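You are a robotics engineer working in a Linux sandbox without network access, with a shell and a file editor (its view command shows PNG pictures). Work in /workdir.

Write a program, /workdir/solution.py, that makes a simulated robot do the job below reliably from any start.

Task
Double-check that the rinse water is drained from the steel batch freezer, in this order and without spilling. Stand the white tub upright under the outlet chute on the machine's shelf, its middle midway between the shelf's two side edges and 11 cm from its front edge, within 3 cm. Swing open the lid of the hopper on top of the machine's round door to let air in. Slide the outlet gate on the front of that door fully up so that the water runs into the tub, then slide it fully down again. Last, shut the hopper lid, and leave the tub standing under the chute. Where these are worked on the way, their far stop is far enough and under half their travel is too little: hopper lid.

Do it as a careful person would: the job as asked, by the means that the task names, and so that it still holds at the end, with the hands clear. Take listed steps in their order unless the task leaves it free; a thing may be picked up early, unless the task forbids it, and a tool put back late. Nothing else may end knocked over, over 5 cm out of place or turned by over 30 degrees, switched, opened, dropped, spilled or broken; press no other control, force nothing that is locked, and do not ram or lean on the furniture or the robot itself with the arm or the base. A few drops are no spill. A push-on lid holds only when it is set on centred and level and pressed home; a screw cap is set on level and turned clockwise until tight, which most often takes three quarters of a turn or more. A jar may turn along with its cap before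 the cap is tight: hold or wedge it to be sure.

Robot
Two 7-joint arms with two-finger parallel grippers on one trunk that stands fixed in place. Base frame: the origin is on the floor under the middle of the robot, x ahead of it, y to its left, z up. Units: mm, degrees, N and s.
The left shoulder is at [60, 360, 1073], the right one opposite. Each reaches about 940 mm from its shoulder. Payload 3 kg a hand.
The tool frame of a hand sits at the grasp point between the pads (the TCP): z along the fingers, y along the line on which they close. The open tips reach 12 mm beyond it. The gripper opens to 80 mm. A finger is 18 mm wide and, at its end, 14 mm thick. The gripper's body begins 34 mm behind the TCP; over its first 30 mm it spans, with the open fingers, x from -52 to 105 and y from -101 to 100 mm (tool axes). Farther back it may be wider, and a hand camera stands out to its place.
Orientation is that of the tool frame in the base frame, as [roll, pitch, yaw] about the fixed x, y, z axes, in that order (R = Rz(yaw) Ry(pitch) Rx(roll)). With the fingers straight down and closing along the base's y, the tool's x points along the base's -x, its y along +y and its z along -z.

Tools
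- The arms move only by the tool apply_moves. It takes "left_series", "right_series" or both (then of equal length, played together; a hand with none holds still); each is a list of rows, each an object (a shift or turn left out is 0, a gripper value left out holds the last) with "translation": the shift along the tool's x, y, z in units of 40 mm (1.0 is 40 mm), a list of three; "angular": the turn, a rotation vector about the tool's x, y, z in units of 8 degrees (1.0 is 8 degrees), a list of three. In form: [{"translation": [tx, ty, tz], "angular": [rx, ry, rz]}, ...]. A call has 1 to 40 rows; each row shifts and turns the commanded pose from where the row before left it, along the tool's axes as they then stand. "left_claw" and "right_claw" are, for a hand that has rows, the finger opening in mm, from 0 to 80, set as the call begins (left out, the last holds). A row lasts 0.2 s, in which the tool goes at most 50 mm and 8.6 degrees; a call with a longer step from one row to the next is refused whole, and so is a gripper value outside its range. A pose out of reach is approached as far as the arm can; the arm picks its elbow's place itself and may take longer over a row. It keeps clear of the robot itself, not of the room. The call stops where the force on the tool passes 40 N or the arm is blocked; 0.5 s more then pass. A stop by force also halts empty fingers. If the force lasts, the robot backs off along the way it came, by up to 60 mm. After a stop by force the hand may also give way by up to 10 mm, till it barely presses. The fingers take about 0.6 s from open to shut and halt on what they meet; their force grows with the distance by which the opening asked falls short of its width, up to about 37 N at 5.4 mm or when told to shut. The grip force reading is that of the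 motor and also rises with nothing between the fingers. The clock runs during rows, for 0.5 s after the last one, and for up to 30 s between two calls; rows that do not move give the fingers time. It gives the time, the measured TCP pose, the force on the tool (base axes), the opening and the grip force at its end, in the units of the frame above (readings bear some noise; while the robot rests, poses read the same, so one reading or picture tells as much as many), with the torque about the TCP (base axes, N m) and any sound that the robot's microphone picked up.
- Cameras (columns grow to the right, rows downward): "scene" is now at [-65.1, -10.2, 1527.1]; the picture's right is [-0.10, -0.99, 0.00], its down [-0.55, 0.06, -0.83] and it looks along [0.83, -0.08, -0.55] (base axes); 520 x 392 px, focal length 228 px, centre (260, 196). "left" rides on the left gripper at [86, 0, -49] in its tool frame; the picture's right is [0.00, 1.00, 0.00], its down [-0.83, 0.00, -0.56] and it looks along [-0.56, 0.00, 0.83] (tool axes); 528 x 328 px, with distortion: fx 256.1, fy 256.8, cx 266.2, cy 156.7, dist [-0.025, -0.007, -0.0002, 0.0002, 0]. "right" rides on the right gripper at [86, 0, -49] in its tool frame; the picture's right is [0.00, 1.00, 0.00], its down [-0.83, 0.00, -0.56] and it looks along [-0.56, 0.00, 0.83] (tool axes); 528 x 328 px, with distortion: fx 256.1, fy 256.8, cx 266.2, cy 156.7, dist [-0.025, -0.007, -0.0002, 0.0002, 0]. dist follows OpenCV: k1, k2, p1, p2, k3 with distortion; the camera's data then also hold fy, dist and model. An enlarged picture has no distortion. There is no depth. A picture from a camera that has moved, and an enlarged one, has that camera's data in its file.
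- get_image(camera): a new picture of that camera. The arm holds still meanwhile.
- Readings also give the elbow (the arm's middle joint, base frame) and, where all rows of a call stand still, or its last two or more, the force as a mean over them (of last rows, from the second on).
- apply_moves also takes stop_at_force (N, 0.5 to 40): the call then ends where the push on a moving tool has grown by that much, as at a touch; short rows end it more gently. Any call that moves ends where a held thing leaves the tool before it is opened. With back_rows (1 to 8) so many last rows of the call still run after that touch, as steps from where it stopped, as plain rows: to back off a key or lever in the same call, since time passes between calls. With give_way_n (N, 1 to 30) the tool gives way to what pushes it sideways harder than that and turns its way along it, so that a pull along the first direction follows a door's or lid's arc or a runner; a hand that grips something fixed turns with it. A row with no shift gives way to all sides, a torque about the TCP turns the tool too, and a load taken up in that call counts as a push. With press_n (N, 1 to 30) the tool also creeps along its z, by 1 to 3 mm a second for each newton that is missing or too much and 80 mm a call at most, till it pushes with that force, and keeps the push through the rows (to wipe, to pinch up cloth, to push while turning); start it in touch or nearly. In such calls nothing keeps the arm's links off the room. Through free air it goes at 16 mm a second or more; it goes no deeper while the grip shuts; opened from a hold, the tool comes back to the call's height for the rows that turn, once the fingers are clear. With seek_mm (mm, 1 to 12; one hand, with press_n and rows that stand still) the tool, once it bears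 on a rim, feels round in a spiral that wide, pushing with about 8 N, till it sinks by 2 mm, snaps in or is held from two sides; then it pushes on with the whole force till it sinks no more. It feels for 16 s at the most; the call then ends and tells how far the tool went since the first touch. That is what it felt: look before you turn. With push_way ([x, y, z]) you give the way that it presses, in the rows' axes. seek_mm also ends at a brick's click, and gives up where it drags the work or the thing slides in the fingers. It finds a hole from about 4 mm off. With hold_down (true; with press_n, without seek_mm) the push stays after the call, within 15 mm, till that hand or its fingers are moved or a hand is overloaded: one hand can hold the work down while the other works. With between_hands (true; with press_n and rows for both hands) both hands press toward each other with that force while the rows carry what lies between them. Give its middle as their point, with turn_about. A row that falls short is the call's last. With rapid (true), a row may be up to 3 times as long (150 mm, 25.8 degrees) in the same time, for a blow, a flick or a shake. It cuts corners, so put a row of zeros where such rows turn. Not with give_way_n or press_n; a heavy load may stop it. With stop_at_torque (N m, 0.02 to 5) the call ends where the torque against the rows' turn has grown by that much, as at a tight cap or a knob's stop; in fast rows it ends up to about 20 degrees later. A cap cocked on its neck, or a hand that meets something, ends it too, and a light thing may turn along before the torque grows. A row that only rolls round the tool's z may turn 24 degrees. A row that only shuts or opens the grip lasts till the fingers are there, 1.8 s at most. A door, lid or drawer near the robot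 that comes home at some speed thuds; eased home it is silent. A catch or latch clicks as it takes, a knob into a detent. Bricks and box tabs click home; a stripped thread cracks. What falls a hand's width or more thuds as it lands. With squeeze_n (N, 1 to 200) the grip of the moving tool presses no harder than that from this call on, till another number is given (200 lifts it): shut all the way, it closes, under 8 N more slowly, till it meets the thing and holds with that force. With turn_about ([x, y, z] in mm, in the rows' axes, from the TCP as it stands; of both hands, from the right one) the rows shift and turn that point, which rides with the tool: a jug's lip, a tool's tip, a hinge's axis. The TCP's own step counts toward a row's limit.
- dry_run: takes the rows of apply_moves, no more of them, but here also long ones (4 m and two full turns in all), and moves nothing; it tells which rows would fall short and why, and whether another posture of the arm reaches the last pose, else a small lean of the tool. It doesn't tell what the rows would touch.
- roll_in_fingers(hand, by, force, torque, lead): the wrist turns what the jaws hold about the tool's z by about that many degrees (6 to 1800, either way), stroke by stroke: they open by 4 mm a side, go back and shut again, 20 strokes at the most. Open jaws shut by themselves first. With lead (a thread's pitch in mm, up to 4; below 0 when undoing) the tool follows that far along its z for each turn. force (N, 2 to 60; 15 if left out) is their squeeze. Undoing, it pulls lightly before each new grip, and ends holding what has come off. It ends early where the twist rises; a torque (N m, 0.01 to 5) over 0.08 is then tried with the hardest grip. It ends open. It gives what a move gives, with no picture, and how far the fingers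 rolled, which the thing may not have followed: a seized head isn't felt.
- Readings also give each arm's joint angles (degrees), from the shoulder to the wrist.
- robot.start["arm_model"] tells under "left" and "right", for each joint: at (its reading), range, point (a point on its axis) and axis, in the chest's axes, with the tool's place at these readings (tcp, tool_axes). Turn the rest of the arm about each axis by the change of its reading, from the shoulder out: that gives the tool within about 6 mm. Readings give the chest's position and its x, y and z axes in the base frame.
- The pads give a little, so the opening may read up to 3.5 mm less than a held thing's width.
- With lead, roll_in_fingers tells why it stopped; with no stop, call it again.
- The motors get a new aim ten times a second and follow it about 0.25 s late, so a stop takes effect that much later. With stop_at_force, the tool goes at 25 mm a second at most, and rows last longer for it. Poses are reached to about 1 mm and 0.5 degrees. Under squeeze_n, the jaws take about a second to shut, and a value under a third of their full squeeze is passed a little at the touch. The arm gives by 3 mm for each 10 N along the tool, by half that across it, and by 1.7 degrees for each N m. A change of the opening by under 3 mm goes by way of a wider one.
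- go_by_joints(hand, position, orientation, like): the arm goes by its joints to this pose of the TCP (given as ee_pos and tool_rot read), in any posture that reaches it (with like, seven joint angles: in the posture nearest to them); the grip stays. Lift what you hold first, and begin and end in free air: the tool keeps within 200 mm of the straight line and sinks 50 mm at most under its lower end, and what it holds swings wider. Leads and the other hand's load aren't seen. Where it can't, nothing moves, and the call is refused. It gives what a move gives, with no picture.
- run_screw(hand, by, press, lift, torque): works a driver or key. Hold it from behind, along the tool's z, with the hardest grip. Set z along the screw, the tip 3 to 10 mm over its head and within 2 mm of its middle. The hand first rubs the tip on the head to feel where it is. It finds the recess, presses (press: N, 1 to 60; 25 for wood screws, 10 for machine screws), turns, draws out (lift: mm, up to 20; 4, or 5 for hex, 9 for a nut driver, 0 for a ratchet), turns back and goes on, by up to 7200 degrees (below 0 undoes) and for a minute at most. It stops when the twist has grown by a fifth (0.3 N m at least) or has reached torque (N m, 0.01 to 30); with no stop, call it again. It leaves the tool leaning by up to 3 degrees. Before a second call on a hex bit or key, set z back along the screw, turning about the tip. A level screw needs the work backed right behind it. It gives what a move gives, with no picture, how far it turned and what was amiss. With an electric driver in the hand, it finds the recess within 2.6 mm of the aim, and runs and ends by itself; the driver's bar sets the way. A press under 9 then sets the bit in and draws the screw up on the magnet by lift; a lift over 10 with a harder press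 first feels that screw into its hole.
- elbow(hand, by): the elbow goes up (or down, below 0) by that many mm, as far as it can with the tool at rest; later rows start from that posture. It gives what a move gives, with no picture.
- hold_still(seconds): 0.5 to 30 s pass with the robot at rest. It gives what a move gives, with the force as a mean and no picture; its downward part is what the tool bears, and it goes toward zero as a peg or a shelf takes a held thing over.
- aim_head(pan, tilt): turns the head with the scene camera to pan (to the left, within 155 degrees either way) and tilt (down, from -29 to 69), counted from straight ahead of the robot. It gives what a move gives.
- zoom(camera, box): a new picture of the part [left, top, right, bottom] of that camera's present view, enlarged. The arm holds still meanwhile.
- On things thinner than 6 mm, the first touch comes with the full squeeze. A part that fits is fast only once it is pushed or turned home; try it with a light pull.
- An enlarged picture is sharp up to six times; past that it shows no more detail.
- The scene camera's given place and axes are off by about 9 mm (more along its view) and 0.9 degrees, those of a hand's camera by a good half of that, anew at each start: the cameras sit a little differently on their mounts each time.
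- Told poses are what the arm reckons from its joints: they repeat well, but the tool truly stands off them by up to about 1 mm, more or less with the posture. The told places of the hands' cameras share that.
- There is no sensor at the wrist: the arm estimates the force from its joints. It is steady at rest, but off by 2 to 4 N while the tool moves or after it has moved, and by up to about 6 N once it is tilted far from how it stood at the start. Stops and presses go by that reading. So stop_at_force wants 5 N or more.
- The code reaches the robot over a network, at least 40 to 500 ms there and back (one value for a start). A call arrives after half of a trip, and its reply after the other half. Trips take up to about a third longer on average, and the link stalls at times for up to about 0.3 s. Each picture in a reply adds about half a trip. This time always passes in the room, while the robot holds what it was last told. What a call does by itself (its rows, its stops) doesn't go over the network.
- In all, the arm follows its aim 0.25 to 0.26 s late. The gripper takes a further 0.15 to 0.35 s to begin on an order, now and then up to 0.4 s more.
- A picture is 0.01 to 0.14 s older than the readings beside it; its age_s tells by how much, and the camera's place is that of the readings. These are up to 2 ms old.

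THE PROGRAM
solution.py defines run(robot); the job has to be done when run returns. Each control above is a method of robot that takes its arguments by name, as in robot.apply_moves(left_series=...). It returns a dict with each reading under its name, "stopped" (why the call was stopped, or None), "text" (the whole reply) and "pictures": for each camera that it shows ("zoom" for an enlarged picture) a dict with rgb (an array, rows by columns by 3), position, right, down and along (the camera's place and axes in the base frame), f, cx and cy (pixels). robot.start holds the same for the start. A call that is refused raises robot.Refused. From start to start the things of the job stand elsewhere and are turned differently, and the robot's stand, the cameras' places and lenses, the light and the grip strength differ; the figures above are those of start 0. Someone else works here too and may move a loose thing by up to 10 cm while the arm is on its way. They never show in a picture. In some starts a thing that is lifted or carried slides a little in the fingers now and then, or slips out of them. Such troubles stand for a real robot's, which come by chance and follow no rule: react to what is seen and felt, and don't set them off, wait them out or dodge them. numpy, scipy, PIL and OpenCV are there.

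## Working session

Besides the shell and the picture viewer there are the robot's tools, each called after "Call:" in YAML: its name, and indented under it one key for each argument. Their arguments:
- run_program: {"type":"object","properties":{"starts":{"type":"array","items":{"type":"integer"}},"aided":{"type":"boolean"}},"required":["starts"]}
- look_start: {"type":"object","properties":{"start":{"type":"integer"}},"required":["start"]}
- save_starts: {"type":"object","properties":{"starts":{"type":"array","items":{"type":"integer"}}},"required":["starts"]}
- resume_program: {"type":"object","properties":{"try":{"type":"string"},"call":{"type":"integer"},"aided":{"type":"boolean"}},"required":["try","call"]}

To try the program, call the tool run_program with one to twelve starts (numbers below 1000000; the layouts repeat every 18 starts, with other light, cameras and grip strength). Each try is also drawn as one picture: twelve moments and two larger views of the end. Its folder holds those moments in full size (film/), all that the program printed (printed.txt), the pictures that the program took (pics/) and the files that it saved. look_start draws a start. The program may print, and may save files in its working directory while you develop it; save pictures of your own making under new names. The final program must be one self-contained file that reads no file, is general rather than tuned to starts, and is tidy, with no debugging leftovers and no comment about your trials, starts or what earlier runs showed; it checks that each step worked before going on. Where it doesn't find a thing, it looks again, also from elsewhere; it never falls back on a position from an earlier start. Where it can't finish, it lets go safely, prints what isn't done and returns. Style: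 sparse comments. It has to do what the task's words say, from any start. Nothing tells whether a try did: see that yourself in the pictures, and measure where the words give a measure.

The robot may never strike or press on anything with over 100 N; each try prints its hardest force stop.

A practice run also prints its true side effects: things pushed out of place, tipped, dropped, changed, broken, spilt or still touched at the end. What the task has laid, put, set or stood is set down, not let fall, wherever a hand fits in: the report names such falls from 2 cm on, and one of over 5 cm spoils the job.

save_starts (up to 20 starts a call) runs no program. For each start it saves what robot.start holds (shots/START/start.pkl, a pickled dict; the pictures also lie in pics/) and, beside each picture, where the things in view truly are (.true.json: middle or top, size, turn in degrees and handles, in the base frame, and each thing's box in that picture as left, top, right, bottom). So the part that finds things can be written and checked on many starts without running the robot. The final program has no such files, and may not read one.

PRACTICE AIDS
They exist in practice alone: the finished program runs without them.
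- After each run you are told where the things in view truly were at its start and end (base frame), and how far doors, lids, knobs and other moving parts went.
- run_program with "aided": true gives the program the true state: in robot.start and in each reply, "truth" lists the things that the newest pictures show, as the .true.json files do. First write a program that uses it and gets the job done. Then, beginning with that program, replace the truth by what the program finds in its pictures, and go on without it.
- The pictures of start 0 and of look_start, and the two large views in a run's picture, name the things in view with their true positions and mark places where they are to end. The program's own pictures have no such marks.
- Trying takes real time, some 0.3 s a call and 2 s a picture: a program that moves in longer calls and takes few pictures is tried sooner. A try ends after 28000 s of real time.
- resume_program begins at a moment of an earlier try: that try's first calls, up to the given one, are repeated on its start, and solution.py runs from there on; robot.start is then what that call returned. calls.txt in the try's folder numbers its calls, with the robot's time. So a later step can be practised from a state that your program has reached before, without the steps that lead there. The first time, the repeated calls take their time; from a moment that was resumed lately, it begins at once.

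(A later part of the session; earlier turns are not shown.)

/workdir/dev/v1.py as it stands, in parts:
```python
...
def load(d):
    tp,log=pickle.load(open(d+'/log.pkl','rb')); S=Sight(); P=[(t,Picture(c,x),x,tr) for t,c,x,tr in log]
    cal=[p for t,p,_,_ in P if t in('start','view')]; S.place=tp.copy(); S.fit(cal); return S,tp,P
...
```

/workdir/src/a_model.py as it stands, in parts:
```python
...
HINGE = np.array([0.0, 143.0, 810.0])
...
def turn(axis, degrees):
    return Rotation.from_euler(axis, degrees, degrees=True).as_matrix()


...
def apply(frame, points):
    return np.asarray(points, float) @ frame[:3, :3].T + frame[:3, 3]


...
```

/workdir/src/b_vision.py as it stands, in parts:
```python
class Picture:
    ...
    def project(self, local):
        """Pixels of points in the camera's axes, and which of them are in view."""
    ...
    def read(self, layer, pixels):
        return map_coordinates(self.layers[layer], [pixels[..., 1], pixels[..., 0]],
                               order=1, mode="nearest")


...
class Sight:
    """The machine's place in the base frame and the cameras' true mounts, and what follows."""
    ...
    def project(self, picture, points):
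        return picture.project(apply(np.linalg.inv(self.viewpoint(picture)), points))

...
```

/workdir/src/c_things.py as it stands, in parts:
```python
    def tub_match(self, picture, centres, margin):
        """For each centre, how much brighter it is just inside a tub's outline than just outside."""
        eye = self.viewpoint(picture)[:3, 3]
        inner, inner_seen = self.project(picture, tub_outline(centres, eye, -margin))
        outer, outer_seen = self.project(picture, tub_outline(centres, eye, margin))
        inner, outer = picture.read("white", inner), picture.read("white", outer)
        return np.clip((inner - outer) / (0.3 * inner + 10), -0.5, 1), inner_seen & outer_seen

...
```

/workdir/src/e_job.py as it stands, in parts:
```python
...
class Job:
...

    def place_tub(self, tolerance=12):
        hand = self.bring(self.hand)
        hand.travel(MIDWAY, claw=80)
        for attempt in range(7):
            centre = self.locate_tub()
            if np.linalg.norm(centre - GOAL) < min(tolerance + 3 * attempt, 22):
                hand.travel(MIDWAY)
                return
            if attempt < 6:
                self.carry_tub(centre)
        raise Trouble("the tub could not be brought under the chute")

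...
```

Call:
run_program:
  starts: [10,11,14]
  aided: true

```text
start 10: the program ran to its end; ended at 239 s after 128 calls; force stops 0; side effects: none; picture: runs/013_start10/film.png
truly, at the start (base frame, mm): short white ice cream tub middle [648.0, 48.0, 638.0], turned -163.0 degrees; batch freezer shelf top [660.0, -2.0, 530.0], turned -45.0 degrees; hopper lid middle [712.0, 50.0, 1340.0], turned to -0.0 degrees (shut 0.0, open 102.0); outlet gate middle [705.0, 43.0, 1074.0], slid to -0.0 (shut 0.0, open 62.0); upper left door latch middle [679.0, 189.0, 1229.0], turned to -0.0 degrees (shut 0.0, open 110.0); blue pack of wipes middle [739.0, 322.0, 1439.0], turned -35.0 degrees; model ice cream cone middle [764.0, 194.0, 1450.0], turned -45.0 degrees; lower left door latch middle [679.0, 189.0, 985.0], turned to -0.0 degrees (shut 0.0, open 110.0)
truly, at the end (base frame, mm): short white ice cream tub middle [626.0, -32.0, 638.0], turned -159.0 degrees; batch freezer shelf top [660.0, -2.0, 530.0], turned -45.0 degrees; hopper lid middle [712.0, 50.0, 1340.0], turned to -0.0 degrees (shut 0.0, open 102.0); outlet gate middle [705.0, 43.0, 1074.0], slid to -0.0 (shut 0.0, open 62.0); upper left door latch middle [679.0, 189.0, 1229.0], turned to -0.0 degrees (shut 0.0, open 110.0); blue pack of wipes middle [739.0, 322.0, 1439.0], turned -35.0 degrees; model ice cream cone middle [764.0, 194.0, 1450.0], turned -45.0 degrees; lower left door latch middle [679.0, 189.0, 985.0], turned to -0.0 degrees (shut 0.0, open 110.0)
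truly, parts that move: hopper lid turns from 0 (shut) to 102 (open) degrees: -0 at the start, -0 to 102 on the way, -0 at the end; outlet gate slides from 0 (shut) to 62 (open) mm: -0 at the start, -0 to 62 on the way, -0 at the end; upper left door latch turns from 0 (shut) to 110 (open) degrees: -0 at the start, -0 to -0 on the way, -0 at the end; lower left door latch turns from 0 (shut) to 110 (open) degrees: -0 at the start, -0 to -0 on the way, -0 at the end; barrel door turns from 0 (shut) to 100 (open) degrees: 0 at the start, 0 to 0.2 on the way, 0 at the end; cold key slides from 0 (shut) to 2 (open) mm: -0 at the start, -0 to -0 on the way, -0 at the end; faster key slides from 0 (shut) to 2 (open) mm: -0 at the start, -0 to -0 on the way, -0 at the end; green start key slides from 0 (shut) to 2 (open) mm: -0 at the start, -0 to -0 on the way, -0 at the end
scene tub [ -3. -44.]
bar 9.0
up True True True
Done.
err [-1.3 -0.4  1.9] 0.24 1.1

start 11: the program ran to its end; ended at 207 s after 119 calls; force stops 0; side effects: none; picture: runs/013_start11/film.png
truly, at the start (base frame, mm): short white ice cream tub middle [669.0, -48.0, 638.0], turned 115.0 degrees; hopper lid middle [689.0, -68.0, 1340.0], turned to -0.0 degrees (shut 0.0, open 102.0); outlet gate middle [679.0, -68.0, 1074.0], slid to -0.0 (shut 0.0, open 62.0); upper right door latch middle [763.0, -190.0, 1229.0], turned to 0.0 degrees (shut 0.0, open 110.0); upper left door latch middle [763.0, 54.0, 1229.0], turned to -0.0 degrees (shut 0.0, open 110.0); barrel door middle [756.0, -73.0, 1098.0], turned to 0.0 degrees (shut 0.0, open 100.0); lower right door latch middle [763.0, -190.0, 985.0], turned to 0.0 degrees (shut 0.0, open 110.0); blue pack of wipes middle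 [900.0, 97.0, 1439.0], turned -80.0 degrees
truly, at the end (base frame, mm): short white ice cream tub middle [565.0, -71.0, 638.0], turned 115.0 degrees; batch freezer shelf top [615.0, -68.0, 530.0], turned -90.0 degrees; hopper lid middle [689.0, -68.0, 1340.0], turned to -0.0 degrees (shut 0.0, open 102.0); outlet gate middle [679.0, -68.0, 1074.0], slid to -0.0 (shut 0.0, open 62.0); upper right door latch middle [763.0, -190.0, 1229.0], turned to 0.0 degrees (shut 0.0, open 110.0); upper left door latch middle [763.0, 54.0, 1229.0], turned to -0.0 degrees (shut 0.0, open 110.0); barrel door middle [755.0, -73.0, 1098.0], turned to 0.1 degrees (shut 0.0, open 100.0); lower right door latch middle [763.0, -190.0, 985.0], turned to 0.0 degrees (shut 0.0, open 110.0); blue pack of wipes middle [900.0, 97.0, 1439.0], turned -80.0 degrees
truly, parts that move: hopper lid turns from 0 (shut) to 102 (open) degrees: -0 at the start, -0 to 102 on the way, -0 at the end; outlet gate slides from 0 (shut) to 62 (open) mm: -0 at the start, -0 to 62 on the way, -0 at the end; upper right door latch turns from 0 (shut) to 110 (open) degrees: 0 at the start, 0 to 0 on the way, 0 at the end; upper left door latch turns from 0 (shut) to 110 (open) degrees: -0 at the start, -0 to -0 on the way, -0 at the end; barrel door turns from 0 (shut) to 100 (open) degrees: 0 at the start, 0 to 0.1 on the way, 0.1 at the end; lower right door latch turns from 0 (shut) to 110 (open) degrees: 0 at the start, 0 to 0 on the way, 0 at the end; cold key slides from 0 (shut) to 2 (open) mm: -0 at the start, -0 to -0 on the way, -0 at the end; faster key slides from 0 (shut) to 2 (open) mm: -0 at the start, -0 to -0 on the way, -0 at the end
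scene tub [  5. -47.]
bar 9.0
up True True True
Done.
err [-0.2  0.8 -1.2] 0.03 1.2

start 14: the program ran to its end; ended at 200 s after 109 calls; force stops 0; side effects: none; picture: runs/013_start14/film.png
truly, at the start (base frame, mm): short white ice cream tub middle [651.0, 11.0, 638.0], turned 107.0 degrees; hopper lid middle [651.0, -40.0, 1340.0], turned to -0.0 degrees (shut 0.0, open 102.0); outlet gate middle [645.0, -34.0, 1074.0], slid to -0.0 (shut 0.0, open 62.0); upper right door latch middle [618.0, -179.0, 1229.0], turned to 0.0 degrees (shut 0.0, open 110.0)
truly, at the end (base frame, mm): short white ice cream tub middle [565.0, 43.0, 638.0], turned 109.0 degrees; hopper lid middle [650.0, -40.0, 1340.0], turned to -0.0 degrees (shut 0.0, open 102.0); outlet gate middle [644.0, -33.0, 1074.0], slid to -0.0 (shut 0.0, open 62.0); upper right door latch middle [618.0, -179.0, 1229.0], turned to 0.0 degrees (shut 0.0, open 110.0)
truly, parts that move: hopper lid turns from 0 (shut) to 102 (open) degrees: -0 at the start, -0 to 102 on the way, -0 at the end; outlet gate slides from 0 (shut) to 62 (open) mm: -0 at the start, -0 to 62 on the way, -0 at the end; upper right door latch turns from 0 (shut) to 110 (open) degrees: 0 at the start, 0 to 0 on the way, 0 at the end; barrel door turns from 0 (shut) to 100 (open) degrees: 0 at the start, 0 to 0.3 on the way, 0.3 at the end; upper left door latch turns from 0 (shut) to 110 (open) degrees: -0 at the start, -0 to -0 on the way, -0 at the end; slower key slides from 0 (shut) to 2 (open) mm: -0 at the start, -0 to -0 on the way, -0 at the end; temperature key slides from 0 (shut) to 2 (open) mm: -0 at the start, -0 to -0 on the way, -0 at the end; faster key slides from 0 (shut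) to 2 (open) mm: -0 at the start, -0 to -0 on the way, -0 at the end
scene tub None
bar 9.1
up True True True
Done.
err [ 1.5 -0.6 -0.2] -0.09 1.1
```

```bash
cd /workdir && cut -c1-230 runs/013_start10/trace.txt | sed "s/('hopper', /(L/; s/('outlet', /(G/; s/('barrel', /(D/; s/array//; s/place_tub/pt/" | grep -v hold_still
```

```text
4.6 find_machine/look_from_head aim_head 
   pic0 find_machine/look_from_head scene [(L-0.0), (G-0.0)] [(([-43.8,  27. , 108. ]), 0)]
7.6 find_machine/bring r [ 191.5 -313.8  776.6] F[ 0.1 -0.5  0.9] w80.0 q[ 1 -6 -1 90  0 95  0]   [(L-0.0), (G-0.0)] [(([-43.8,  27. , 108. ]), 0)]
   dry every row is in reach
11.6 find_machine r [  76.2 -172.4  860.1] F[1.2 0.1 0.5] w80.0 q[ 26 -21  -8 113  17  42 -88]   [(L-0.0), (G-0.0), (D0.0)] [(([-43.8,  27. , 108. ]), 0)]
   pic1 find_machine/look right [(L-0.0), (G-0.0), (D0.0)] [(([-43.8,  27. , 108. ]), 0)]
   dry every row is in reach
16.6 find_machine r [ -61.4 -114.7  917.3] F[1.4 0.8 0.7] w80.0 q[ 23  -2   8  73   8  84 -16]   [(L-0.0), (G-0.0), (D0.0)] [(([-43.8,  27. , 108. ]), 0)]
   pic2 find_machine/look right [(L-0.0), (G-0.0), (D0.0)] [(([-43.8,  27. , 108. ]), 0)]
   dry every row is in reach
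20.9 find_machine r [-183.7 -125.4  781.1] F[1.8 0.7 0.2] w80.0 q[ 20 -28  26 134  29  13  36]   [(L-0.0), (G-0.0), (D0.0)] [(([-43.8,  27. , 108. ]), 0)]
   pic3 find_machine/look right [(L-0.0), (G-0.0), (D0.0)] [(([-43.8,  27. , 108. ]), 0)]
   dry every row is in reach
25.0 find_machine r [ -80.1 -154.6  651.5] F[ 1.3  0.7 -1.1] w80.0 q[ 69 -26 -28 149  28  -5 -41]   [(L-0.0), (G-0.0), (D0.0)] [(([-43.8,  27. , 108. ]), 0)]
   pic4 find_machine/look right [(L-0.0), (G-0.0), (D0.0)] [(([-43.8,  27. , 108. ]), 0)]
30.6 pt r [ -60.9 -200.9  600.9] F[-0.3  1.4 -1. ] w80.0 q[ 36 -25  -5 146  10  30 -21]   [(L-0.0), (G-0.0), (D0.0)] [(([-43.8,  27. , 108. ]), 0)]
32.7 pt/locate_tub r [ -62.6 -171.4  337.5] F[1.3 0.2 1.4] w80.0 q[ 38  13   0 143  40   5 -47]   [(L-0.0), (G-0.0), (D0.0)] [(([-43.8,  27. , 108. ]), 0)]
   pic5 pt/locate_tub/look right [(L-0.0), (G-0.0), (D0.0)] [(([-43.8,  27. , 108. ]), 0)]
35.5 pt/carry_tub r [-160.6 -130.3  301.5] F[ 2.4  0.4 -0.7] w80.0 q[ 72  24 -24 136  20   7 -13]   [(L-0.0), (G-0.0), (D0.0)] [(([-43.8,  27. , 108. ]), 0)]
42.8 pt/carry_tub r [-161.6   27.3  246.3] F[1.5 0.4 1.3] w80.0 q[ 63  49 -18  99  22  20 -13]   [(L-0.0), (G-0.0), (D0.0)] [(([-43.8,  27. , 108. ]), 0)]
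   pic6 pt/carry_tub/look right [(L-0.0), (G-0.0), (D0.0)] [(([-43.8,  27. , 108. ]), 0)]
45.8 pt/carry_tub r [-160.2   26.5  243.7] F[0.6 0.8 0.8] w80.0 q[ 49  50  -1 108  24 -13 -24]   [(L-0.0), (G-0.0), (D0.0)] [(([-43.8,  27. , 108. ]), 0)]
47.8 pt/carry_tub r [-158.9   26.7  208.3] F[0.8 1.1 2.2] w80.0 q[ 48  55   0 104  23 -15 -23]   [(L-0.0), (G-0.0), (D0.0)] [(([-43.8,  27. , 108. ]), 0)]
48.9 pt/carry_tub r [-152.1   27.5  209.3] F[0.5 1.2 0.8] w80.0 q[ 48  55   0 104  23 -15 -23]   [(L-0.0), (G-0.0), (D0.0)] [(([-43.8,  27. , 108. ]), 0)]
51.2 pt/carry_tub/set_claw r [-152.1   27.4  209.2] F[1.2 1.1 1.2] w4.0 q[ 47  55   1 104  23 -15 -23]   [(L-0.0), (G-0.0), (D0.0)] [(([-45.3,  32.7, 109. ]), 1)]
52.5 pt/carry_tub r [-151.8   27.4  221. ] F[ 0.7  0.1 -2.1] w4.0 q[ 48  53   0 105  23 -14 -23]   [(L-0.0), (G-0.0), (D0.0)] [(([-45.3,  32.7, 121. ]), 1)]
55.3 pt/carry_tub r [-152.2  -25.2  222. ] F[0.6 0.8 0.2] w4.0 q[ 44  48   4 117  21 -22 -23]   [(L-0.0), (G-0.0), (D0.0)] [(([-45.3, -19.6, 122. ]), 1)]
58.2 pt/carry_tub r [-107.3  -51.   220.5] F[ 1.3 -0.8 -1.4] w4.0 q[ 34  47   8 122  14 -25 -23]   [(L-0.0), (G-0.0), (D0.0)] [(([ -0.7, -44.4, 121. ]), 1)]
59.5 pt/carry_tub r [-108.3  -50.7  209.4] F[ 2.3 -0.4 -2. ] w4.0 q[ 35  49   8 121  14 -26 -23]   [(L-0.0), (G-0.0), (D0.0)] [(([ -1.4, -45.1, 110. ]), 1)]
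62.0 pt/carry_tub/set_claw r [-108.6  -51.3  209. ] F[1.3 1.5 0.1] w80.0 q[ 34  49   8 121  14 -26 -23]   [(L-0.0), (G-0.0), (D0.0)] [(([ -2.8, -45.1, 108. ]), 0)]
63.0 pt/carry_tub r [-116.3  -51.2  208.8] F[ 0.9  0.9 -0.2] w80.0 q[ 36  49   8 121  14 -26 -23]   [(L-0.0), (G-0.0), (D0.0)] [(([ -2.8, -45.1, 108. ]), 0)]
64.5 pt/carry_tub r [-116.5  -51.8  242.5] F[ 1.2  1.5 -1.8] w80.0 q[ 36  43   7 124  16 -23 -23]   [(L-0.0), (G-0.0), (D0.0)] [(([ -2.8, -45.1, 108. ]), 0)]
66.5 pt/carry_tub r [-155.4  -51.4  247.3] F[-1.2 -0.1  0.7] w80.0 q[ 65  40 -18 118  28  10 -20]   [(L-0.0), (G-0.0), (D0.0)] [(([ -2.8, -45.1, 108. ]), 0)]
68.6 pt/carry_tub r [-156.8 -130.   302.6] F[ 0.9  0.4 -2.2] w80.0 q[ 73  24 -25 136  24   8 -18]   [(L-0.0), (G-0.0), (D0.0)] [(([ -2.8, -45.1, 108. ]), 0)]
70.1 pt/locate_tub r [ -60.4 -172.1  336.6] F[ 2.5 -0.6  0.8] w80.0 q[ 39  14  -1 143  41   4 -47]   [(L-0.0), (G-0.0), (D0.0)] [(([ -2.8, -45.1, 108. ]), 0)]
   pic7 pt/locate_tub/look right [(L-0.0), (G-0.0), (D0.0)] [(([ -2.8, -45.1, 108. ]), 0)]
73.8 pt r [ -61.  -199.9  602.5] F[ 3.1 -1.   0.1] w80.0 q[ 38 -25  -6 146   9  31 -20]   [(L-0.0), (G-0.0), (D0.0)] [(([ -2.8, -45.1, 108. ]), 0)]
   dry right hand would fall short: row 11 (row 11: the arm is stretched; short by 22.0 mm and 2.0 degrees; no clear posture reaches the last pose from here)
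   dry right hand would fall short: row 11 (row 11: the arm is stretched; short by 19.0 mm and 2.0 degrees; no clear posture reaches the last pose from here)
76.7 open_lid/choose_lid_hand/park/park r [ 190.6 -314.4  776. ] F[ 0.1 -0.6  1.1] w80.0 q[ 16  -6 -15  91  -2  95   2]   [(L-0.0), (G-0.0)] [(([ -2.8, -45.1, 108. ]), 0)]
78.4 open_lid/choose_lid_hand/park/park r [ 191.8 -314.2  776.9] F[ 1.1 -0.2  0.4] w80.0 q[ 16  -6 -15  91  -2  95   1]   [(L-0.0), (G-0.0)] [(([ -2.8, -45.1, 108. ]), 0)]
   dry every row is in reach
79.4 open_lid/lid_angle/bring r [ 191.8 -314.1  776.5] F[0.1 0.1 2. ] w80.0 q[ 16  -6 -15  90  -1  96   1]   [(L-0.0), (G-0.0)] [(([ -2.8, -45.1, 108. ]), 0)]
82.3 open_lid/lid_angle r [  -1.  -150.4  879.7] F[1.4 0.6 0.7] w80.0 q[ 41 -25 -13 119  22  30 -32]   [(L-0.0), (G-0.0), (D0.0)] [(([ -2.8, -45.1, 108. ]), 0)]
   pic8 open_lid/lid_angle/look right [(L-0.0), (G-0.0), (D0.0)] [(([ -2.8, -45.1, 108. ]), 0)]
86.8 open_lid/swing_lid/bring/park/park r [ 191.8 -312.5  777. ] F[ 0.7 -0.7  0.6] w80.0 q[ 17  -6 -15  90  -2  95   1]   [(L-0.0), (G-0.0)] [(([ -2.8, -45.1, 108. ]), 0)]
87.6 open_lid/swing_lid/bring/park/park r [ 191.3 -313.9  777.1] F[ 0.2 -0.1  0.7] w80.0 q[ 17  -6 -15  90  -2  95   1]   [(L-0.0), (G-0.0)] [(([ -2.8, -45.1, 108. ]), 0)]
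89.9 open_lid/swing_lid/bring l [-401.8 -152.6  775.9] F[-0.3 -0.7 -0.4] w80.0 q[ 12 -49  16 123  12 104  25]   [(L-0.0), (G-0.0)] [(([ -2.8, -45.1, 108. ]), 0)]
92.8 open_lid/swing_lid l [ -28.8 -133.4  905.5] F[ 2.2  0.2 -2.5] w48.0 q[ 36  35  54  38 -92 115  74]   [(L-0.0), (G-0.0), (D0.0)] [(([ -2.8, -45.1, 108. ]), 0)]
94.1 open_lid/swing_lid l [-12.2 -54.2 849. ] F[ 1.3 -0.5 -3.3] w48.0 q[ 14  27  57  61 -80 102  83]   [(L-0.0), (G-0.0), (D0.0)] [(([ -2.8, -45.1, 108. ]), 0)]
97.4 open_lid/swing_lid l [ -1.4  -4.6 814. ] F[-0.5 -1.2 -1.2] w48.0 q[  6  28  59  67 -79  95  85]   [(L-0.0), (G-0.0), (D0.0)] [(([ -2.8, -45.1, 108. ]), 0)]
100.2 open_lid/swing_lid/set_claw l [ -1.   -4.4 814. ] F[ 2.7 -2.  -0.9] w35.0 q[  6  28  59  67 -79  95  85]   [(L-0.0), (G-0.0), (D-0.0)] [(([ -2.8, -45.1, 108. ]), 0)]
107.9 open_lid/swing_lid l [ -0.4 169.7 953.7] F[15.8 -2.3  5.2] w32.0 q[   2   30   46   57 -108   74   80]   [(L101.6), (G-0.0)] [(([ -2.8, -45.1, 108. ]), 0)]
110.8 open_lid/swing_lid/set_claw l [ -0.3 170.3 953.5] F[ 3.5 -2.2 -0.6] w48.0 q[   3   30   46   57 -108   74   80]   [(L101.9), (G-0.0)] [(([ -2.8, -45.1, 108. ]), 0)]
112.5 open_lid/swing_lid l [-15.8 113.5 952.1] F[ 1.4 -0.7 -1.3] w48.0 q[   2   22   47   67 -104   78   83]   [(L101.9), (G-0.0)] [(([ -2.8, -45.1, 108. ]), 0)]
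114.7 open_lid/swing_lid l [ -29.1 -134.5  907. ] F[ 0.1 -1.6 -1.4] w48.0 q[ 39  36  51  35 -92 115  73]   [(L101.9), (G-0.0), (D0.0)] [(([ -2.8, -45.1, 108. ]), 0)]
117.5 open_lid/lid_angle/bring/park/park l [-401.7 -151.4  775.4] F[ 1.3 -1.7 -0.5] w48.0 q[ 13 -48  15 124  11 103  26]   [(L101.9), (G-0.0)] [(([ -2.8, -45.1, 108. ]), 0)]
120.4 open_lid/lid_angle/bring/park/park l [-403.3  108.1  776.2] F[ 0.3 -0.8 -3.1] w48.0 q[  7 -27  -4 111  -2  96   2]   [(L101.9), (G-0.0)] [(([ -2.8, -45.1, 108. ]), 0)]
121.2 open_lid/lid_angle/bring r [ 191.2 -313.4  777.2] F[1.1 0.4 0. ] w80.0 q[ 17  -6 -15  90  -2  95   1]   [(L101.9), (G-0.0)] [(([ -2.8, -45.1, 108. ]), 0)]
124.1 open_lid/lid_angle r [   1.1 -149.4  881.8] F[ 1.7 -1.4  0.6] w80.0 q[ 38 -25 -11 118  24  30 -33]   [(L101.9), (G-0.0), (D0.0)] [(([ -2.8, -45.1, 108. ]), 0)]
   pic9 open_lid/lid_angle/look right [(L101.9), (G-0.0), (D0.0)] [(([ -2.8, -45.1, 108. ]), 0)]
127.0 drain/gate_height r [  -1.8 -130.7  761.9] F[1.4 0.6 0.1] w80.0 q[ 56 -23 -22 132  44   8 -56]   [(L101.9), (G-0.0), (D0.0)] [(([ -2.8, -45.1, 108. ]), 0)]
   pic10 drain/gate_height/look right [(L101.9), (G-0.0), (D0.0)] [(([ -2.8, -45.1, 108. ]), 0)]
130.2 drain r [ 60.2 -55.9 727.7] F[-0.8  0.4 -1.5] w30.0 q[ 75  -5 -47 115  68  14 -79]   [(L101.9), (G-0.0), (D0.0)] [(([ -2.8, -45.1, 108. ]), 0)]
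   pic11 drain/zoom scene [(L101.9), (G-0.0), (D0.0)] [(([ -2.8, -45.1, 108. ]), 0)]
133.8 drain r [ 58.7   0.  701.8] F[ 0.8  0.1 -1.1] w30.0 q[ 72  10 -47 105  83  21 -85]   [(L101.9), (G-0.0), (D0.0)] [(([ -2.8, -45.1, 108. ]), 0)]
135.9 drain/set_claw r [ 58.    0.  701.6] F[-2.1  0.2 -1.1] w9.0 q[ 72  10 -47 105  83  22 -84]   [(L102.0), (G-0.0), (D0.0)] [(([ -2.8, -45.1, 108. ]), 0)]
139.0 drain/slide_gate r [ 58.1  -0.3 761.2] F[  1.9  -0.2 -14. ] w9.0 q[ 73   6 -48 102  67  22 -69]   [(L102.0), (G59.5), (D0.0)] [(([ -2.8, -45.1, 108. ]), 0)]
140.2 drain/slide_gate r [ 58.1  -0.2 762.2] F[  2.8  -0.6 -14.5] w9.0 q[ 73   6 -48 102  68  22 -70]   [(L102.0), (G60.5), (D0.0)] [(([ -2.8, -45.1, 108. ]), 0)]
141.5 drain/slide_gate r [ 57.9  -0.3 763.7] F[  2.9  -0.8 -16.8] w9.0 q[ 73   6 -48 102  67  22 -69]   [(L102.0), (G62.0), (D0.0)] [(([ -2.8, -45.1, 108. ]), 0)]
142.8 drain/slide_gate r [ 57.8  -0.3 763.8] F[  2.7  -2.5 -22.8] w9.0 q[ 73   6 -48 102  67  22 -69]   [(L102.0), (G62.0), (D-0.0)] [(([ -2.8, -45.1, 108. ]), 0)]
144.1 drain/slide_gate r [ 57.8  -0.4 763.8] F[ 1.4  4.  -2.2] w9.0 q[ 73   6 -48 102  68  22 -70]   [(L102.0), (G62.0), (D0.0)] [(([ -2.8, -45.1, 108. ]), 0)]
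   pic12 drain/wait_for_water/zoom scene [(L102.0), (G61.9), (D0.0)] [(([ -2.8, -45.1, 108. ]), 0)]
   pic13 drain/wait_for_water/zoom scene [(L102.0), (G61.8), (D0.1)] [(([ -2.8, -45.1, 108. ]), 0)]
   pic14 drain/wait_for_water/zoom scene [(L102.0), (G61.8), (D0.1)] [(([ -2.8, -45.1, 108. ]), 0)]
   pic15 drain/wait_for_water/zoom scene [(L102.0), (G61.7), (D0.1)] [(([ -2.8, -45.1, 108. ]), 0)]
168.0 drain/slide_gate r [ 58.3  -0.8 707.9] F[-1.6  1.1  4.9] w9.0 q[ 73   9 -48 105  84  21 -85]   [(L102.0), (G5.8), (D0.1)] [(([ -2.8, -45.1, 108. ]), 0)]
169.2 drain/slide_gate r [ 58.3  -1.  705.9] F[-2.4  0.3  4.3] w9.0 q[ 73   9 -48 105  85  21 -85]   [(L102.0), (G4.0), (D0.1)] [(([ -2.8, -45.1, 108. ]), 0)]
170.5 drain/slide_gate r [ 58.1  -0.8 703.7] F[-1.7  0.6  5.4] w9.0 q[ 73  10 -48 105  85  21 -86]   [(L102.0), (G1.9), (D0.1)] [(([ -2.8, -45.1, 108. ]), 0)]
171.8 drain/slide_gate r [ 58.1  -0.9 701.9] F[-1.1  0.9  5.5] w9.0 q[ 73  10 -48 105  86  21 -86]   [(L102.0), (G-0.0), (D0.1)] [(([ -2.8, -45.1, 108. ]), 0)]
173.1 drain/slide_gate r [ 58.1  -0.9 701.9] F[-1.5  1.5 10.4] w9.0 q[ 73  10 -48 105  86  21 -86]   [(L102.0), (G-0.0), (D0.1)] [(([ -2.8, -45.1, 108. ]), 0)]
174.3 drain/slide_gate r [ 58.1  -0.9 701.8] F[-1.1  3.1 16. ] w9.0 q[ 73  10 -48 105  86  21 -87]   [(L102.0), (G-0.0), (D0.1)] [(([ -2.8, -45.1, 108. ]), 0)]
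175.6 drain/slide_gate r [ 58.1  -1.  701.8] F[-1.1  3.5 20.1] w9.0 q[ 73  10 -48 105  86  21 -87]   [(L102.0), (G-0.0), (D0.1)] [(([ -2.8, -45.1, 108. ]), 0)]
176.9 drain/slide_gate r [ 58.1  -1.  701.8] F[-1.2  1.2  4. ] w9.0 q[ 73  10 -48 105  86  21 -86]   [(L102.0), (G-0.0), (D0.1)] [(([ -2.8, -45.1, 108. ]), 0)]
180.2 drain/set_claw r [ 58.1  -1.  701.8] F[ 0.8 -1.1 -0.2] w30.0 q[ 72  10 -48 105  85  21 -85]   [(L102.0), (G0.0), (D0.2)] [(([ -2.8, -45.1, 108. ]), 0)]
181.7 drain r [ 58.8 -54.6 720.5] F[ 0.8  0.1 -0.5] w30.0 q[ 75  -5 -46 115  71  14 -80]   [(L102.0), (G0.0), (D0.2)] [(([ -2.8, -45.1, 108. ]), 0)]
183.0 drain/gate_height r [  -0.6 -130.4  761.5] F[-0.6  0.3  0.3] w80.0 q[ 57 -23 -24 133  42   7 -55]   [(L102.0), (G0.0), (D0.2)] [(([ -2.8, -45.1, 108. ]), 0)]
   pic16 drain/gate_height/look right [(L102.0), (G0.0), (D0.2)] [(([ -2.8, -45.1, 108. ]), 0)]
187.5 shut_lid/swing_lid/bring/park/park r [ 191.6 -314.4  776.5] F[0.6 1.3 1. ] w80.0 q[ 12  -6 -11  91  -1  95   1]   [(L102.0), (G0.0)] [(([ -2.8, -45.1, 108. ]), 0)]
188.4 shut_lid/swing_lid/bring/park/park r [ 191.  -313.6  775.7] F[1.7 0.7 0.2] w80.0 q[ 12  -6 -11  91  -1  95   1]   [(L102.0), (G0.0)] [(([ -2.8, -45.1, 108. ]), 0)]
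191.2 shut_lid/swing_lid/bring l [-402.1 -150.6  775.7] F[ 0.7  0.1 -1.7] w80.0 q[ 13 -48  15 123  11 104  26]   [(L102.0), (G0.0)] [(([ -2.8, -45.1, 108. ]), 0)]
194.7 shut_lid/swing_lid l [ -27.6 -135.7  905.2] F[ 2.3 -2.5 -0.7] w53.0 q[ 37  35  53  38 -92 115  75]   [(L102.0), (G0.0), (D0.2)] [(([ -2.8, -45.1, 108. ]), 0)]
197.3 shut_lid/swing_lid l [-14.8 109.6 954.5] F[ 0.1 -1.6 -2.6] w48.5 q[   3   22   46   67 -104   78   82]   [(L102.0), (G0.0)] [(([ -2.8, -45.1, 108. ]), 0)]
200.5 shut_lid/swing_lid l [ -3.  168.7 953.4] F[ 0.6 -0.2 -0.1] w48.5 q[   4   28   44   58 -106   73   79]   [(L102.0), (G0.0)] [(([ -2.8, -45.1, 108. ]), 0)]
203.6 shut_lid/swing_lid/set_claw l [ -0.7 167.7 952.6] F[8.6 0.8 2.9] w32.0 q[   4   29   44   58 -107   73   80]   [(L101.9), (G0.0)] [(([ -2.8, -45.1, 108. ]), 0)]
211.3 shut_lid/swing_lid l [ -1.6  -9.7 813.1] F[ 5.3 -8.1  0.1] w34.5 q[  8  27  56  67 -78  95  84]   [(L1.6), (G-0.0), (D-0.0)] [(([ -2.8, -45.1, 108. ]), 0)]
213.8 shut_lid/swing_lid/set_claw l [ -1.6  -9.7 812.8] F[ 0.8 -0.8 -0.2] w48.5 q[  8  27  56  66 -78  95  84]  ['thud'] [(L-0.0), (G-0.0), (D0.0)] [(([ -2.8, -45.1, 108. ]), 0)]
215.4 shut_lid/swing_lid l [-13.6 -52.6 847. ] F[ 2.4 -0.7 -2.4] w48.5 q[ 14  27  56  61 -78 101  83]   [(L-0.0), (G-0.0), (D0.0)] [(([ -2.8, -45.1, 108. ]), 0)]
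216.9 shut_lid/swing_lid l [ -28.3 -134.9  906.6] F[ 1.  -2.  -1.6] w48.5 q[ 38  34  50  37 -90 114  75]   [(L-0.0), (G-0.0), (D0.0)] [(([ -2.8, -45.1, 108. ]), 0)]
219.7 shut_lid/lid_angle/bring/park/park l [-402.  -150.9  775.9] F[ 0.8 -1.2 -2.2] w48.5 q[ 14 -48  14 123  11 104  26]   [(L-0.0), (G-0.0)] [(([ -2.8, -45.1, 108. ]), 0)]
221.8 shut_lid/lid_angle/bring/park/park l [-404.5  109.2  776.8] F[-0.7 -0.7 -1.4] w48.5 q[  7 -27  -5 111  -2  96   3]   [(L-0.0), (G-0.0)] [(([ -2.8, -45.1, 108. ]), 0)]
222.7 shut_lid/lid_angle/bring r [ 191.5 -313.1  776.7] F[-0.5  0.8 -0.8] w80.0 q[ 12  -6 -11  90  -1  95   1]   [(L-0.0), (G-0.0)] [(([ -2.8, -45.1, 108. ]), 0)]
225.5 shut_lid/lid_angle r [  -0.5 -151.2  883.5] F[ 1.8  0.2 -0.3] w80.0 q[ 34 -25  -7 118  28  31 -36]   [(L-0.0), (G-0.0), (D0.0)] [(([ -2.8, -45.1, 108. ]), 0)]
   pic17 shut_lid/lid_angle/look right [(L-0.0), (G-0.0), (D0.0)] [(([ -2.8, -45.1, 108. ]), 0)]
229.2 pt r [ -59.7 -201.1  601. ] F[ 1.5 -1.5  0.9] w80.0 q[ 28 -25   4 146  16  31 -26]   [(L-0.0), (G-0.0), (D0.0)] [(([ -2.8, -45.1, 108. ]), 0)]
231.4 pt/locate_tub r [ -61.7 -171.8  336.9] F[ 0.8 -1.3  1.5] w80.0 q[ 30  13   6 144  30   4 -39]   [(L-0.0), (G-0.0), (D0.0)] [(([ -2.8, -45.1, 108. ]), 0)]
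   pic18 pt/locate_tub/look right [(L-0.0), (G-0.0), (D0.0)] [(([ -2.8, -45.1, 108. ]), 0)]
235.1 pt r [ -60.4 -201.4  601.3] F[-0.5  0.8 -1.4] w80.0 q[ 28 -26   3 146  16  31 -26]   [(L-0.0), (G-0.0), (D0.0)] [(([ -2.8, -45.1, 108. ]), 0)]
237.7 park/park r [ 192.2 -313.5  775.6] F[-0.8  0.6 -0.1] w80.0 q[ 6 -6 -6 90  0 95  0]   [(L-0.0), (G-0.0)] [(([ -2.8, -45.1, 108. ]), 0)]
238.6 park/park r [ 191.3 -312.9  777.1] F[-0.1 -0.1 -0.5] w80.0 q[ 6 -6 -5 90 -1 95  0]   [(L-0.0), (G-0.0)] [(([ -2.8, -45.1, 108. ]), 0)]
```

View /workdir/runs/013_start10/film.png

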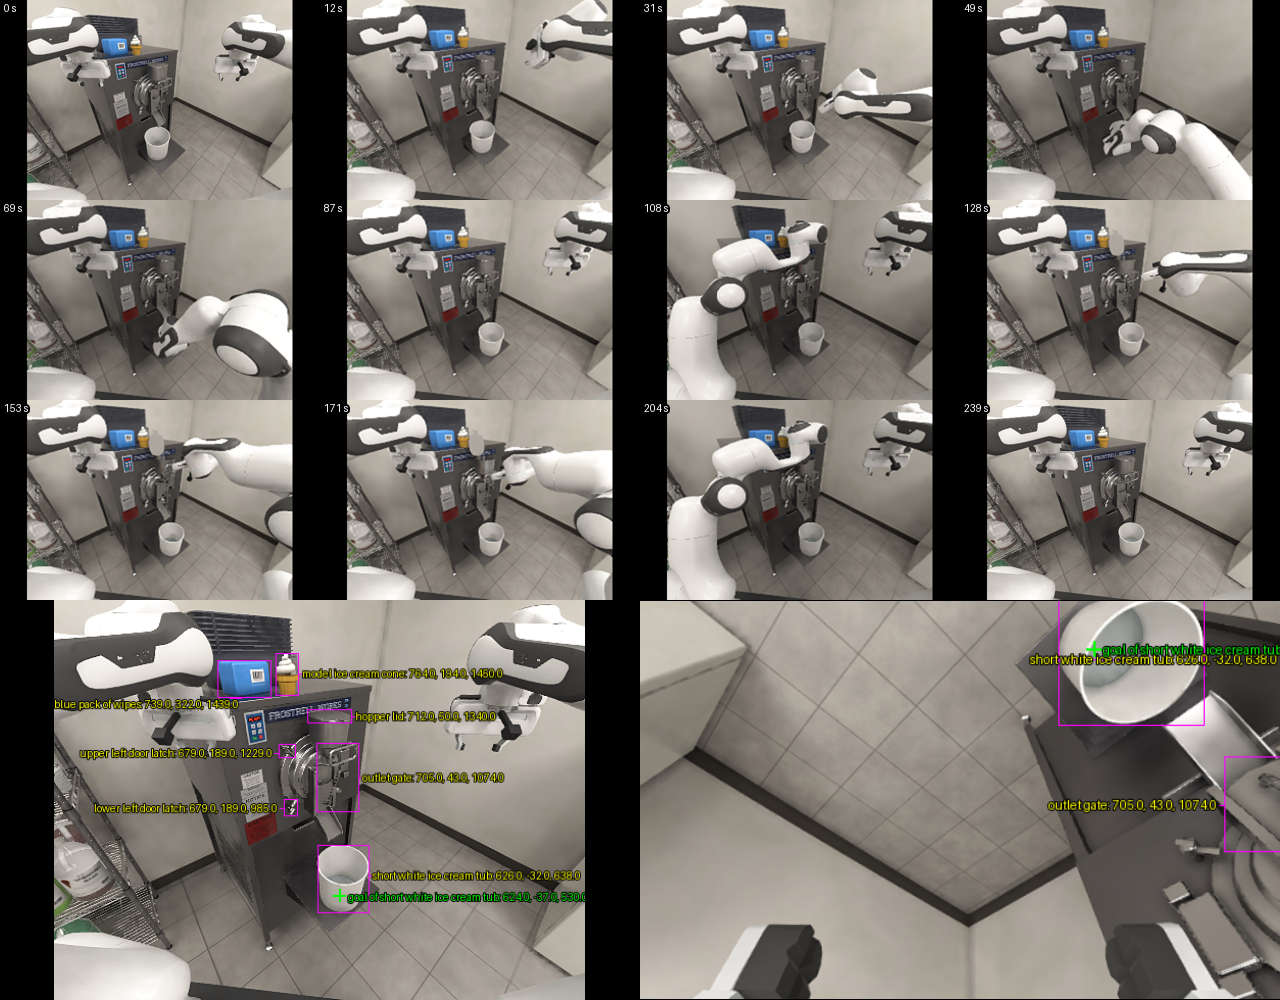

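```bash
cd /workdir && python3 - <<'E'
import pickle,cv2,numpy as np
rows=[]
for s in (10,11,14):
    tp,pl,mo,log=pickle.load(open(f'/workdir/runs/013_start{s}/log.pkl','rb'))
    L=[(t,x) for t,c,x,tr in log]
    sel=[x for t,x in L if 'lid_angle' in t][1:3]+[x for t,x in L if 'gate_height' in t][:1]+[x for t,x in L if t=='drain/zoom']+[x for t,x in L if 'water' in t][:1]
    rows.append(np.hstack([cv2.resize(cv2.cvtColor(x['rgb'],cv2.COLOR_RGB2BGR),(int(260*x['rgb'].shape[1]/x['rgb'].shape[0]),260),interpolation=cv2.INTER_AREA) for x in sel]))
    print([x['rgb'].shape for x in sel])
    W=[cv2.GaussianBlur(x['rgb'].astype(np.float32),(0,0),.6).mean(2) for t,x in L if 'water' in t]
    print([(round(float((abs(a-b)>25).mean()),5),round(float(abs(a-b).mean()),2)) for a,b in zip(W,W[1:])])
w=min(r.shape[1] for r in rows)
cv2.imwrite('/workdir/dev/a.png',np.vstack([r[:,:w] for r in rows]))
E
grep -h "thud\|short" runs/013_start1[14]/trace.txt | cut -c1-200
```

```text
[(328, 528, 3), (328, 528, 3), (328, 528, 3), (392, 520, 3), (392, 520, 3)]
[(0.00119, 11.9), (1e-05, 1.95), (2e-05, 1.95)]
[(328, 528, 3), (328, 528, 3), (328, 528, 3), (392, 520, 3), (392, 520, 3)]
[(0.0126, 12.85), (0.0, 0.93), (0.0, 0.92)]
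[(328, 528, 3), (328, 528, 3), (328, 528, 3), (392, 520, 3), (392, 520, 3)]
[(0.0, 6.1), (6e-05, 0.67)]
187.1 shut_lid/swing_lid r [  0.4  -4.1 812.8] F[2.1 4.5 8.9] w31.9 q[-58  40 118 106 -86  71  70]  ['thud'] [('hopper', -0.0), ('outlet', -0.0), ('barrel', 0.1)] [(array([  3., -50., 108.]), 0)]
180.4 shut_lid/swing_lid l [  1.7  -4.9 812.5] F[1.3 4.3 3.6] w31.9 q[ 16 -10  16 112  30  26 -33]  ['thud'] [('hopper', -0.0), ('outlet', -0.0), ('barrel', 0.3)] [(array([  2.1, -45.8, 108. ]), 0)]
```

View /workdir/dev/a.png

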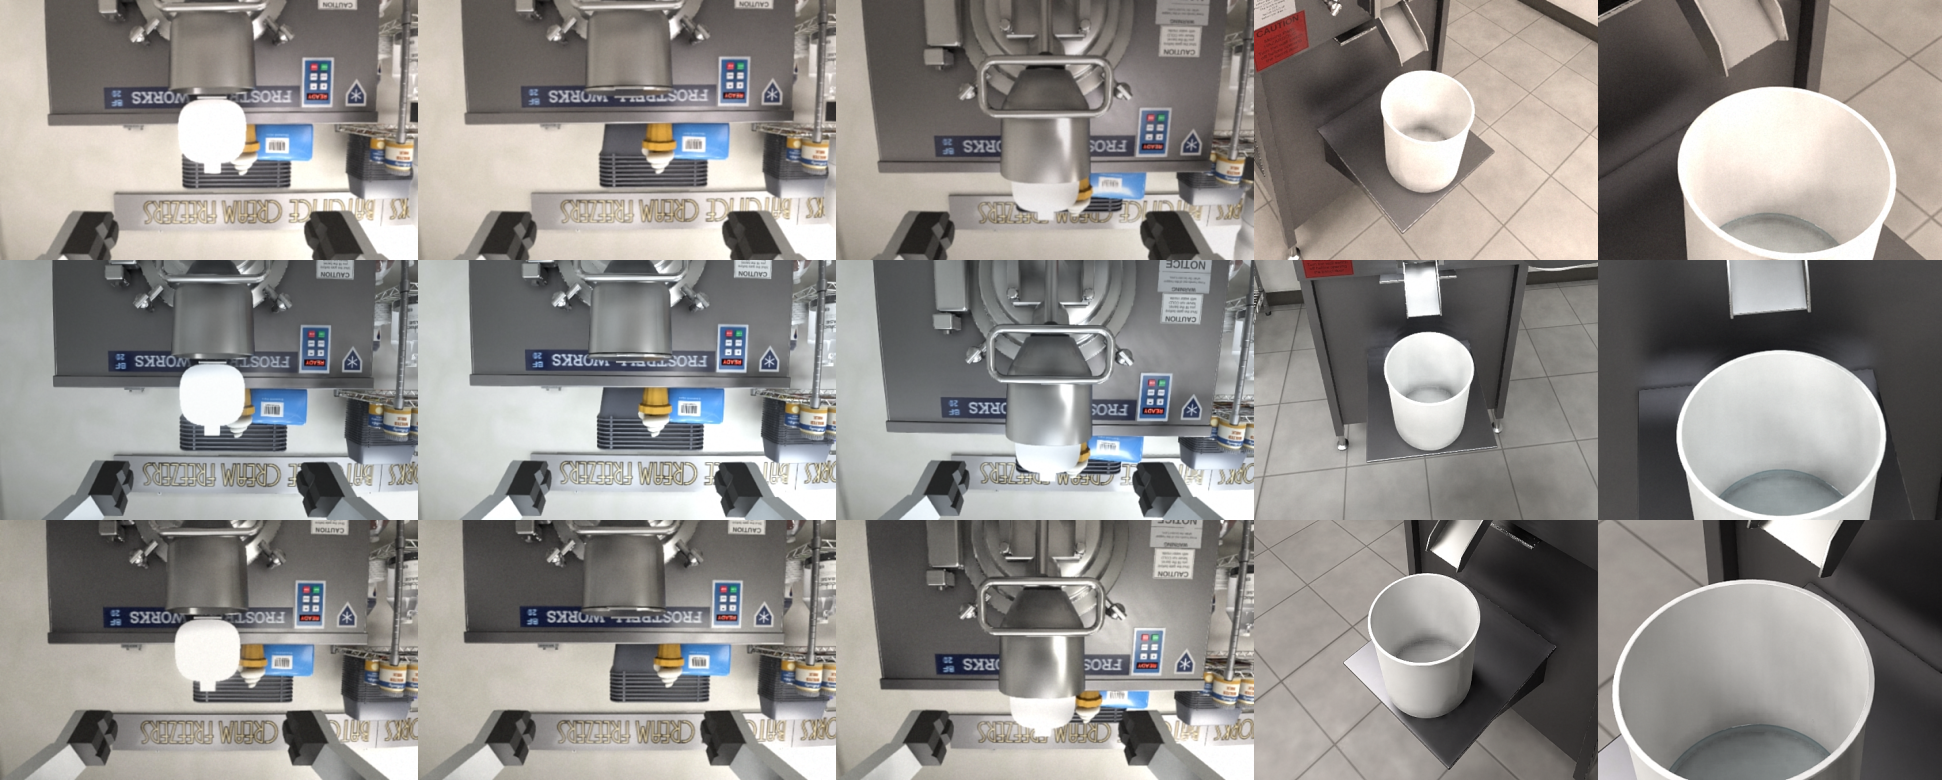

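```bash
cd /workdir && cat > dev/v4.py <<'E'
import sys,pickle
exec(open('src/a_model.py').read()+open('src/b_vision.py').read()+open('src/c_things.py').read())
np.set_printoptions(precision=2,suppress=True,linewidth=200)
def load(d):
    tp,pl,mo,log=pickle.load(open(d+'/log.pkl','rb')); S=Sight(); S.place=pl; S.mounts=mo
    return S,tp,[(t,Picture(c,x),x,{q['name']:q for q in (tr or [])}) for t,c,x,tr in log]
def ttub(S,tr): return apply(np.linalg.inv(S.frame),[t for n,t in tr.items() if 'white ice' in n][0]['centre'])[:2]
if __name__=='__main__':
    out=[]
    for d in sys.argv[1:]:
        S,tp,P=load(d); row=[]
        p=[p for t,p,_,_ in P if 'lid_angle' in t][1]
        X,Rr=np.meshgrid(np.arange(-80,80,.4),np.arange(160,-10,-.4))
        pts=HINGE+np.stack([X,-Rr,0*X],-1)@turn('x',-102).T
        row.append(p.read('white',S.project(p,pts)[0]))
        p=[p for t,p,_,_ in P if 'gate_height' in t][0]
        X,Z=np.meshgrid(np.arange(-80,80,.4),np.arange(800,630,-.4))
        row.append(p.read('white',S.project(p,np.stack([X,0*X-1,Z],-1))[0]))
        out.append(np.vstack(row))
        for t,p,x,tr in P:
            if 'tub' in t or t=='drain/zoom':
                c=ttub(S,tr); k,seen=S.tub_match(p,c[None],4); k2,s2=S.tub_match(p,c[None]+[[15,0],[0,25],[-15,0],[0,-25],[10,40]],4)
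                print(d[-2:],t[-22:],seen.sum(),[round((k[seen]>v).mean(),2) for v in(.15,.25,.4)],round(k[seen].mean(),2),'off',((k2>.25)*s2).sum(1)/s2.sum(1))
    cv2.imwrite('dev/a.png',np.hstack(out).astype(np.uint8))
E
python3 dev/v4.py runs/013_start1{0,1,4}
```

```text
10 ce_tub/locate_tub/look 79 [np.float64(1.0), np.float64(1.0), np.float64(1.0)] 1.0 off [0.29 0.25 0.33 0.11 0.09]
10 ace_tub/carry_tub/look 24 [np.float64(1.0), np.float64(1.0), np.float64(1.0)] 1.0 off [0.09 0.88 0.05 0.89 0.1 ]
10 ce_tub/locate_tub/look 62 [np.float64(1.0), np.float64(1.0), np.float64(1.0)] 1.0 off [0.23 0.18 0.18 0.12 0.1 ]
10 drain/zoom 80 [np.float64(1.0), np.float64(1.0), np.float64(1.0)] 0.96 off [0.31 0.17 0.2  0.15 0.12]
10 ce_tub/locate_tub/look 63 [np.float64(1.0), np.float64(1.0), np.float64(1.0)] 1.0 off [0.24 0.18 0.17 0.12 0.1 ]
11 ce_tub/locate_tub/look 78 [np.float64(0.97), np.float64(0.97), np.float64(0.97)] 0.96 off [0.26 0.3  0.29 0.22 0.09]
11 ace_tub/carry_tub/look 24 [np.float64(1.0), np.float64(1.0), np.float64(1.0)] 1.0 off [0.04 0.08 0.   0.05 0.11]
11 ce_tub/locate_tub/look 77 [np.float64(0.97), np.float64(0.97), np.float64(0.97)] 0.96 off [0.32 0.48 0.3  0.37 0.15]
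11 ace_tub/carry_tub/look 25 [np.float64(1.0), np.float64(1.0), np.float64(1.0)] 1.0 off [0.   0.18 0.16 0.32 0.07]
11 ce_tub/locate_tub/look 63 [np.float64(1.0), np.float64(1.0), np.float64(1.0)] 1.0 off [0.22 0.15 0.17 0.12 0.11]
11 drain/zoom 80 [np.float64(0.98), np.float64(0.98), np.float64(0.98)] 0.95 off [0.24 0.45 0.23 0.26 0.25]
11 ce_tub/locate_tub/look 64 [np.float64(1.0), np.float64(1.0), np.float64(1.0)] 1.0 off [0.23 0.14 0.17 0.12 0.11]
14 ce_tub/locate_tub/look 79 [np.float64(1.0), np.float64(1.0), np.float64(1.0)] 1.0 off [0.33 0.24 0.31 0.1  0.1 ]
14 ace_tub/carry_tub/look 24 [np.float64(1.0), np.float64(1.0), np.float64(1.0)] 1.0 off [0.04 0.46 0.   0.95 0.66]
14 ce_tub/locate_tub/look 65 [np.float64(1.0), np.float64(1.0), np.float64(1.0)] 1.0 off [0.26 0.41 0.17 0.11 0.09]
14 drain/zoom 80 [np.float64(0.19), np.float64(0.16), np.float64(0.1)] -0.04 off [0.04 0.15 0.59 0.16 0.14]
14 ce_tub/locate_tub/look 64 [np.float64(1.0), np.float64(1.0), np.float64(1.0)] 1.0 off [0.29 0.42 0.17 0.12 0.09]
```

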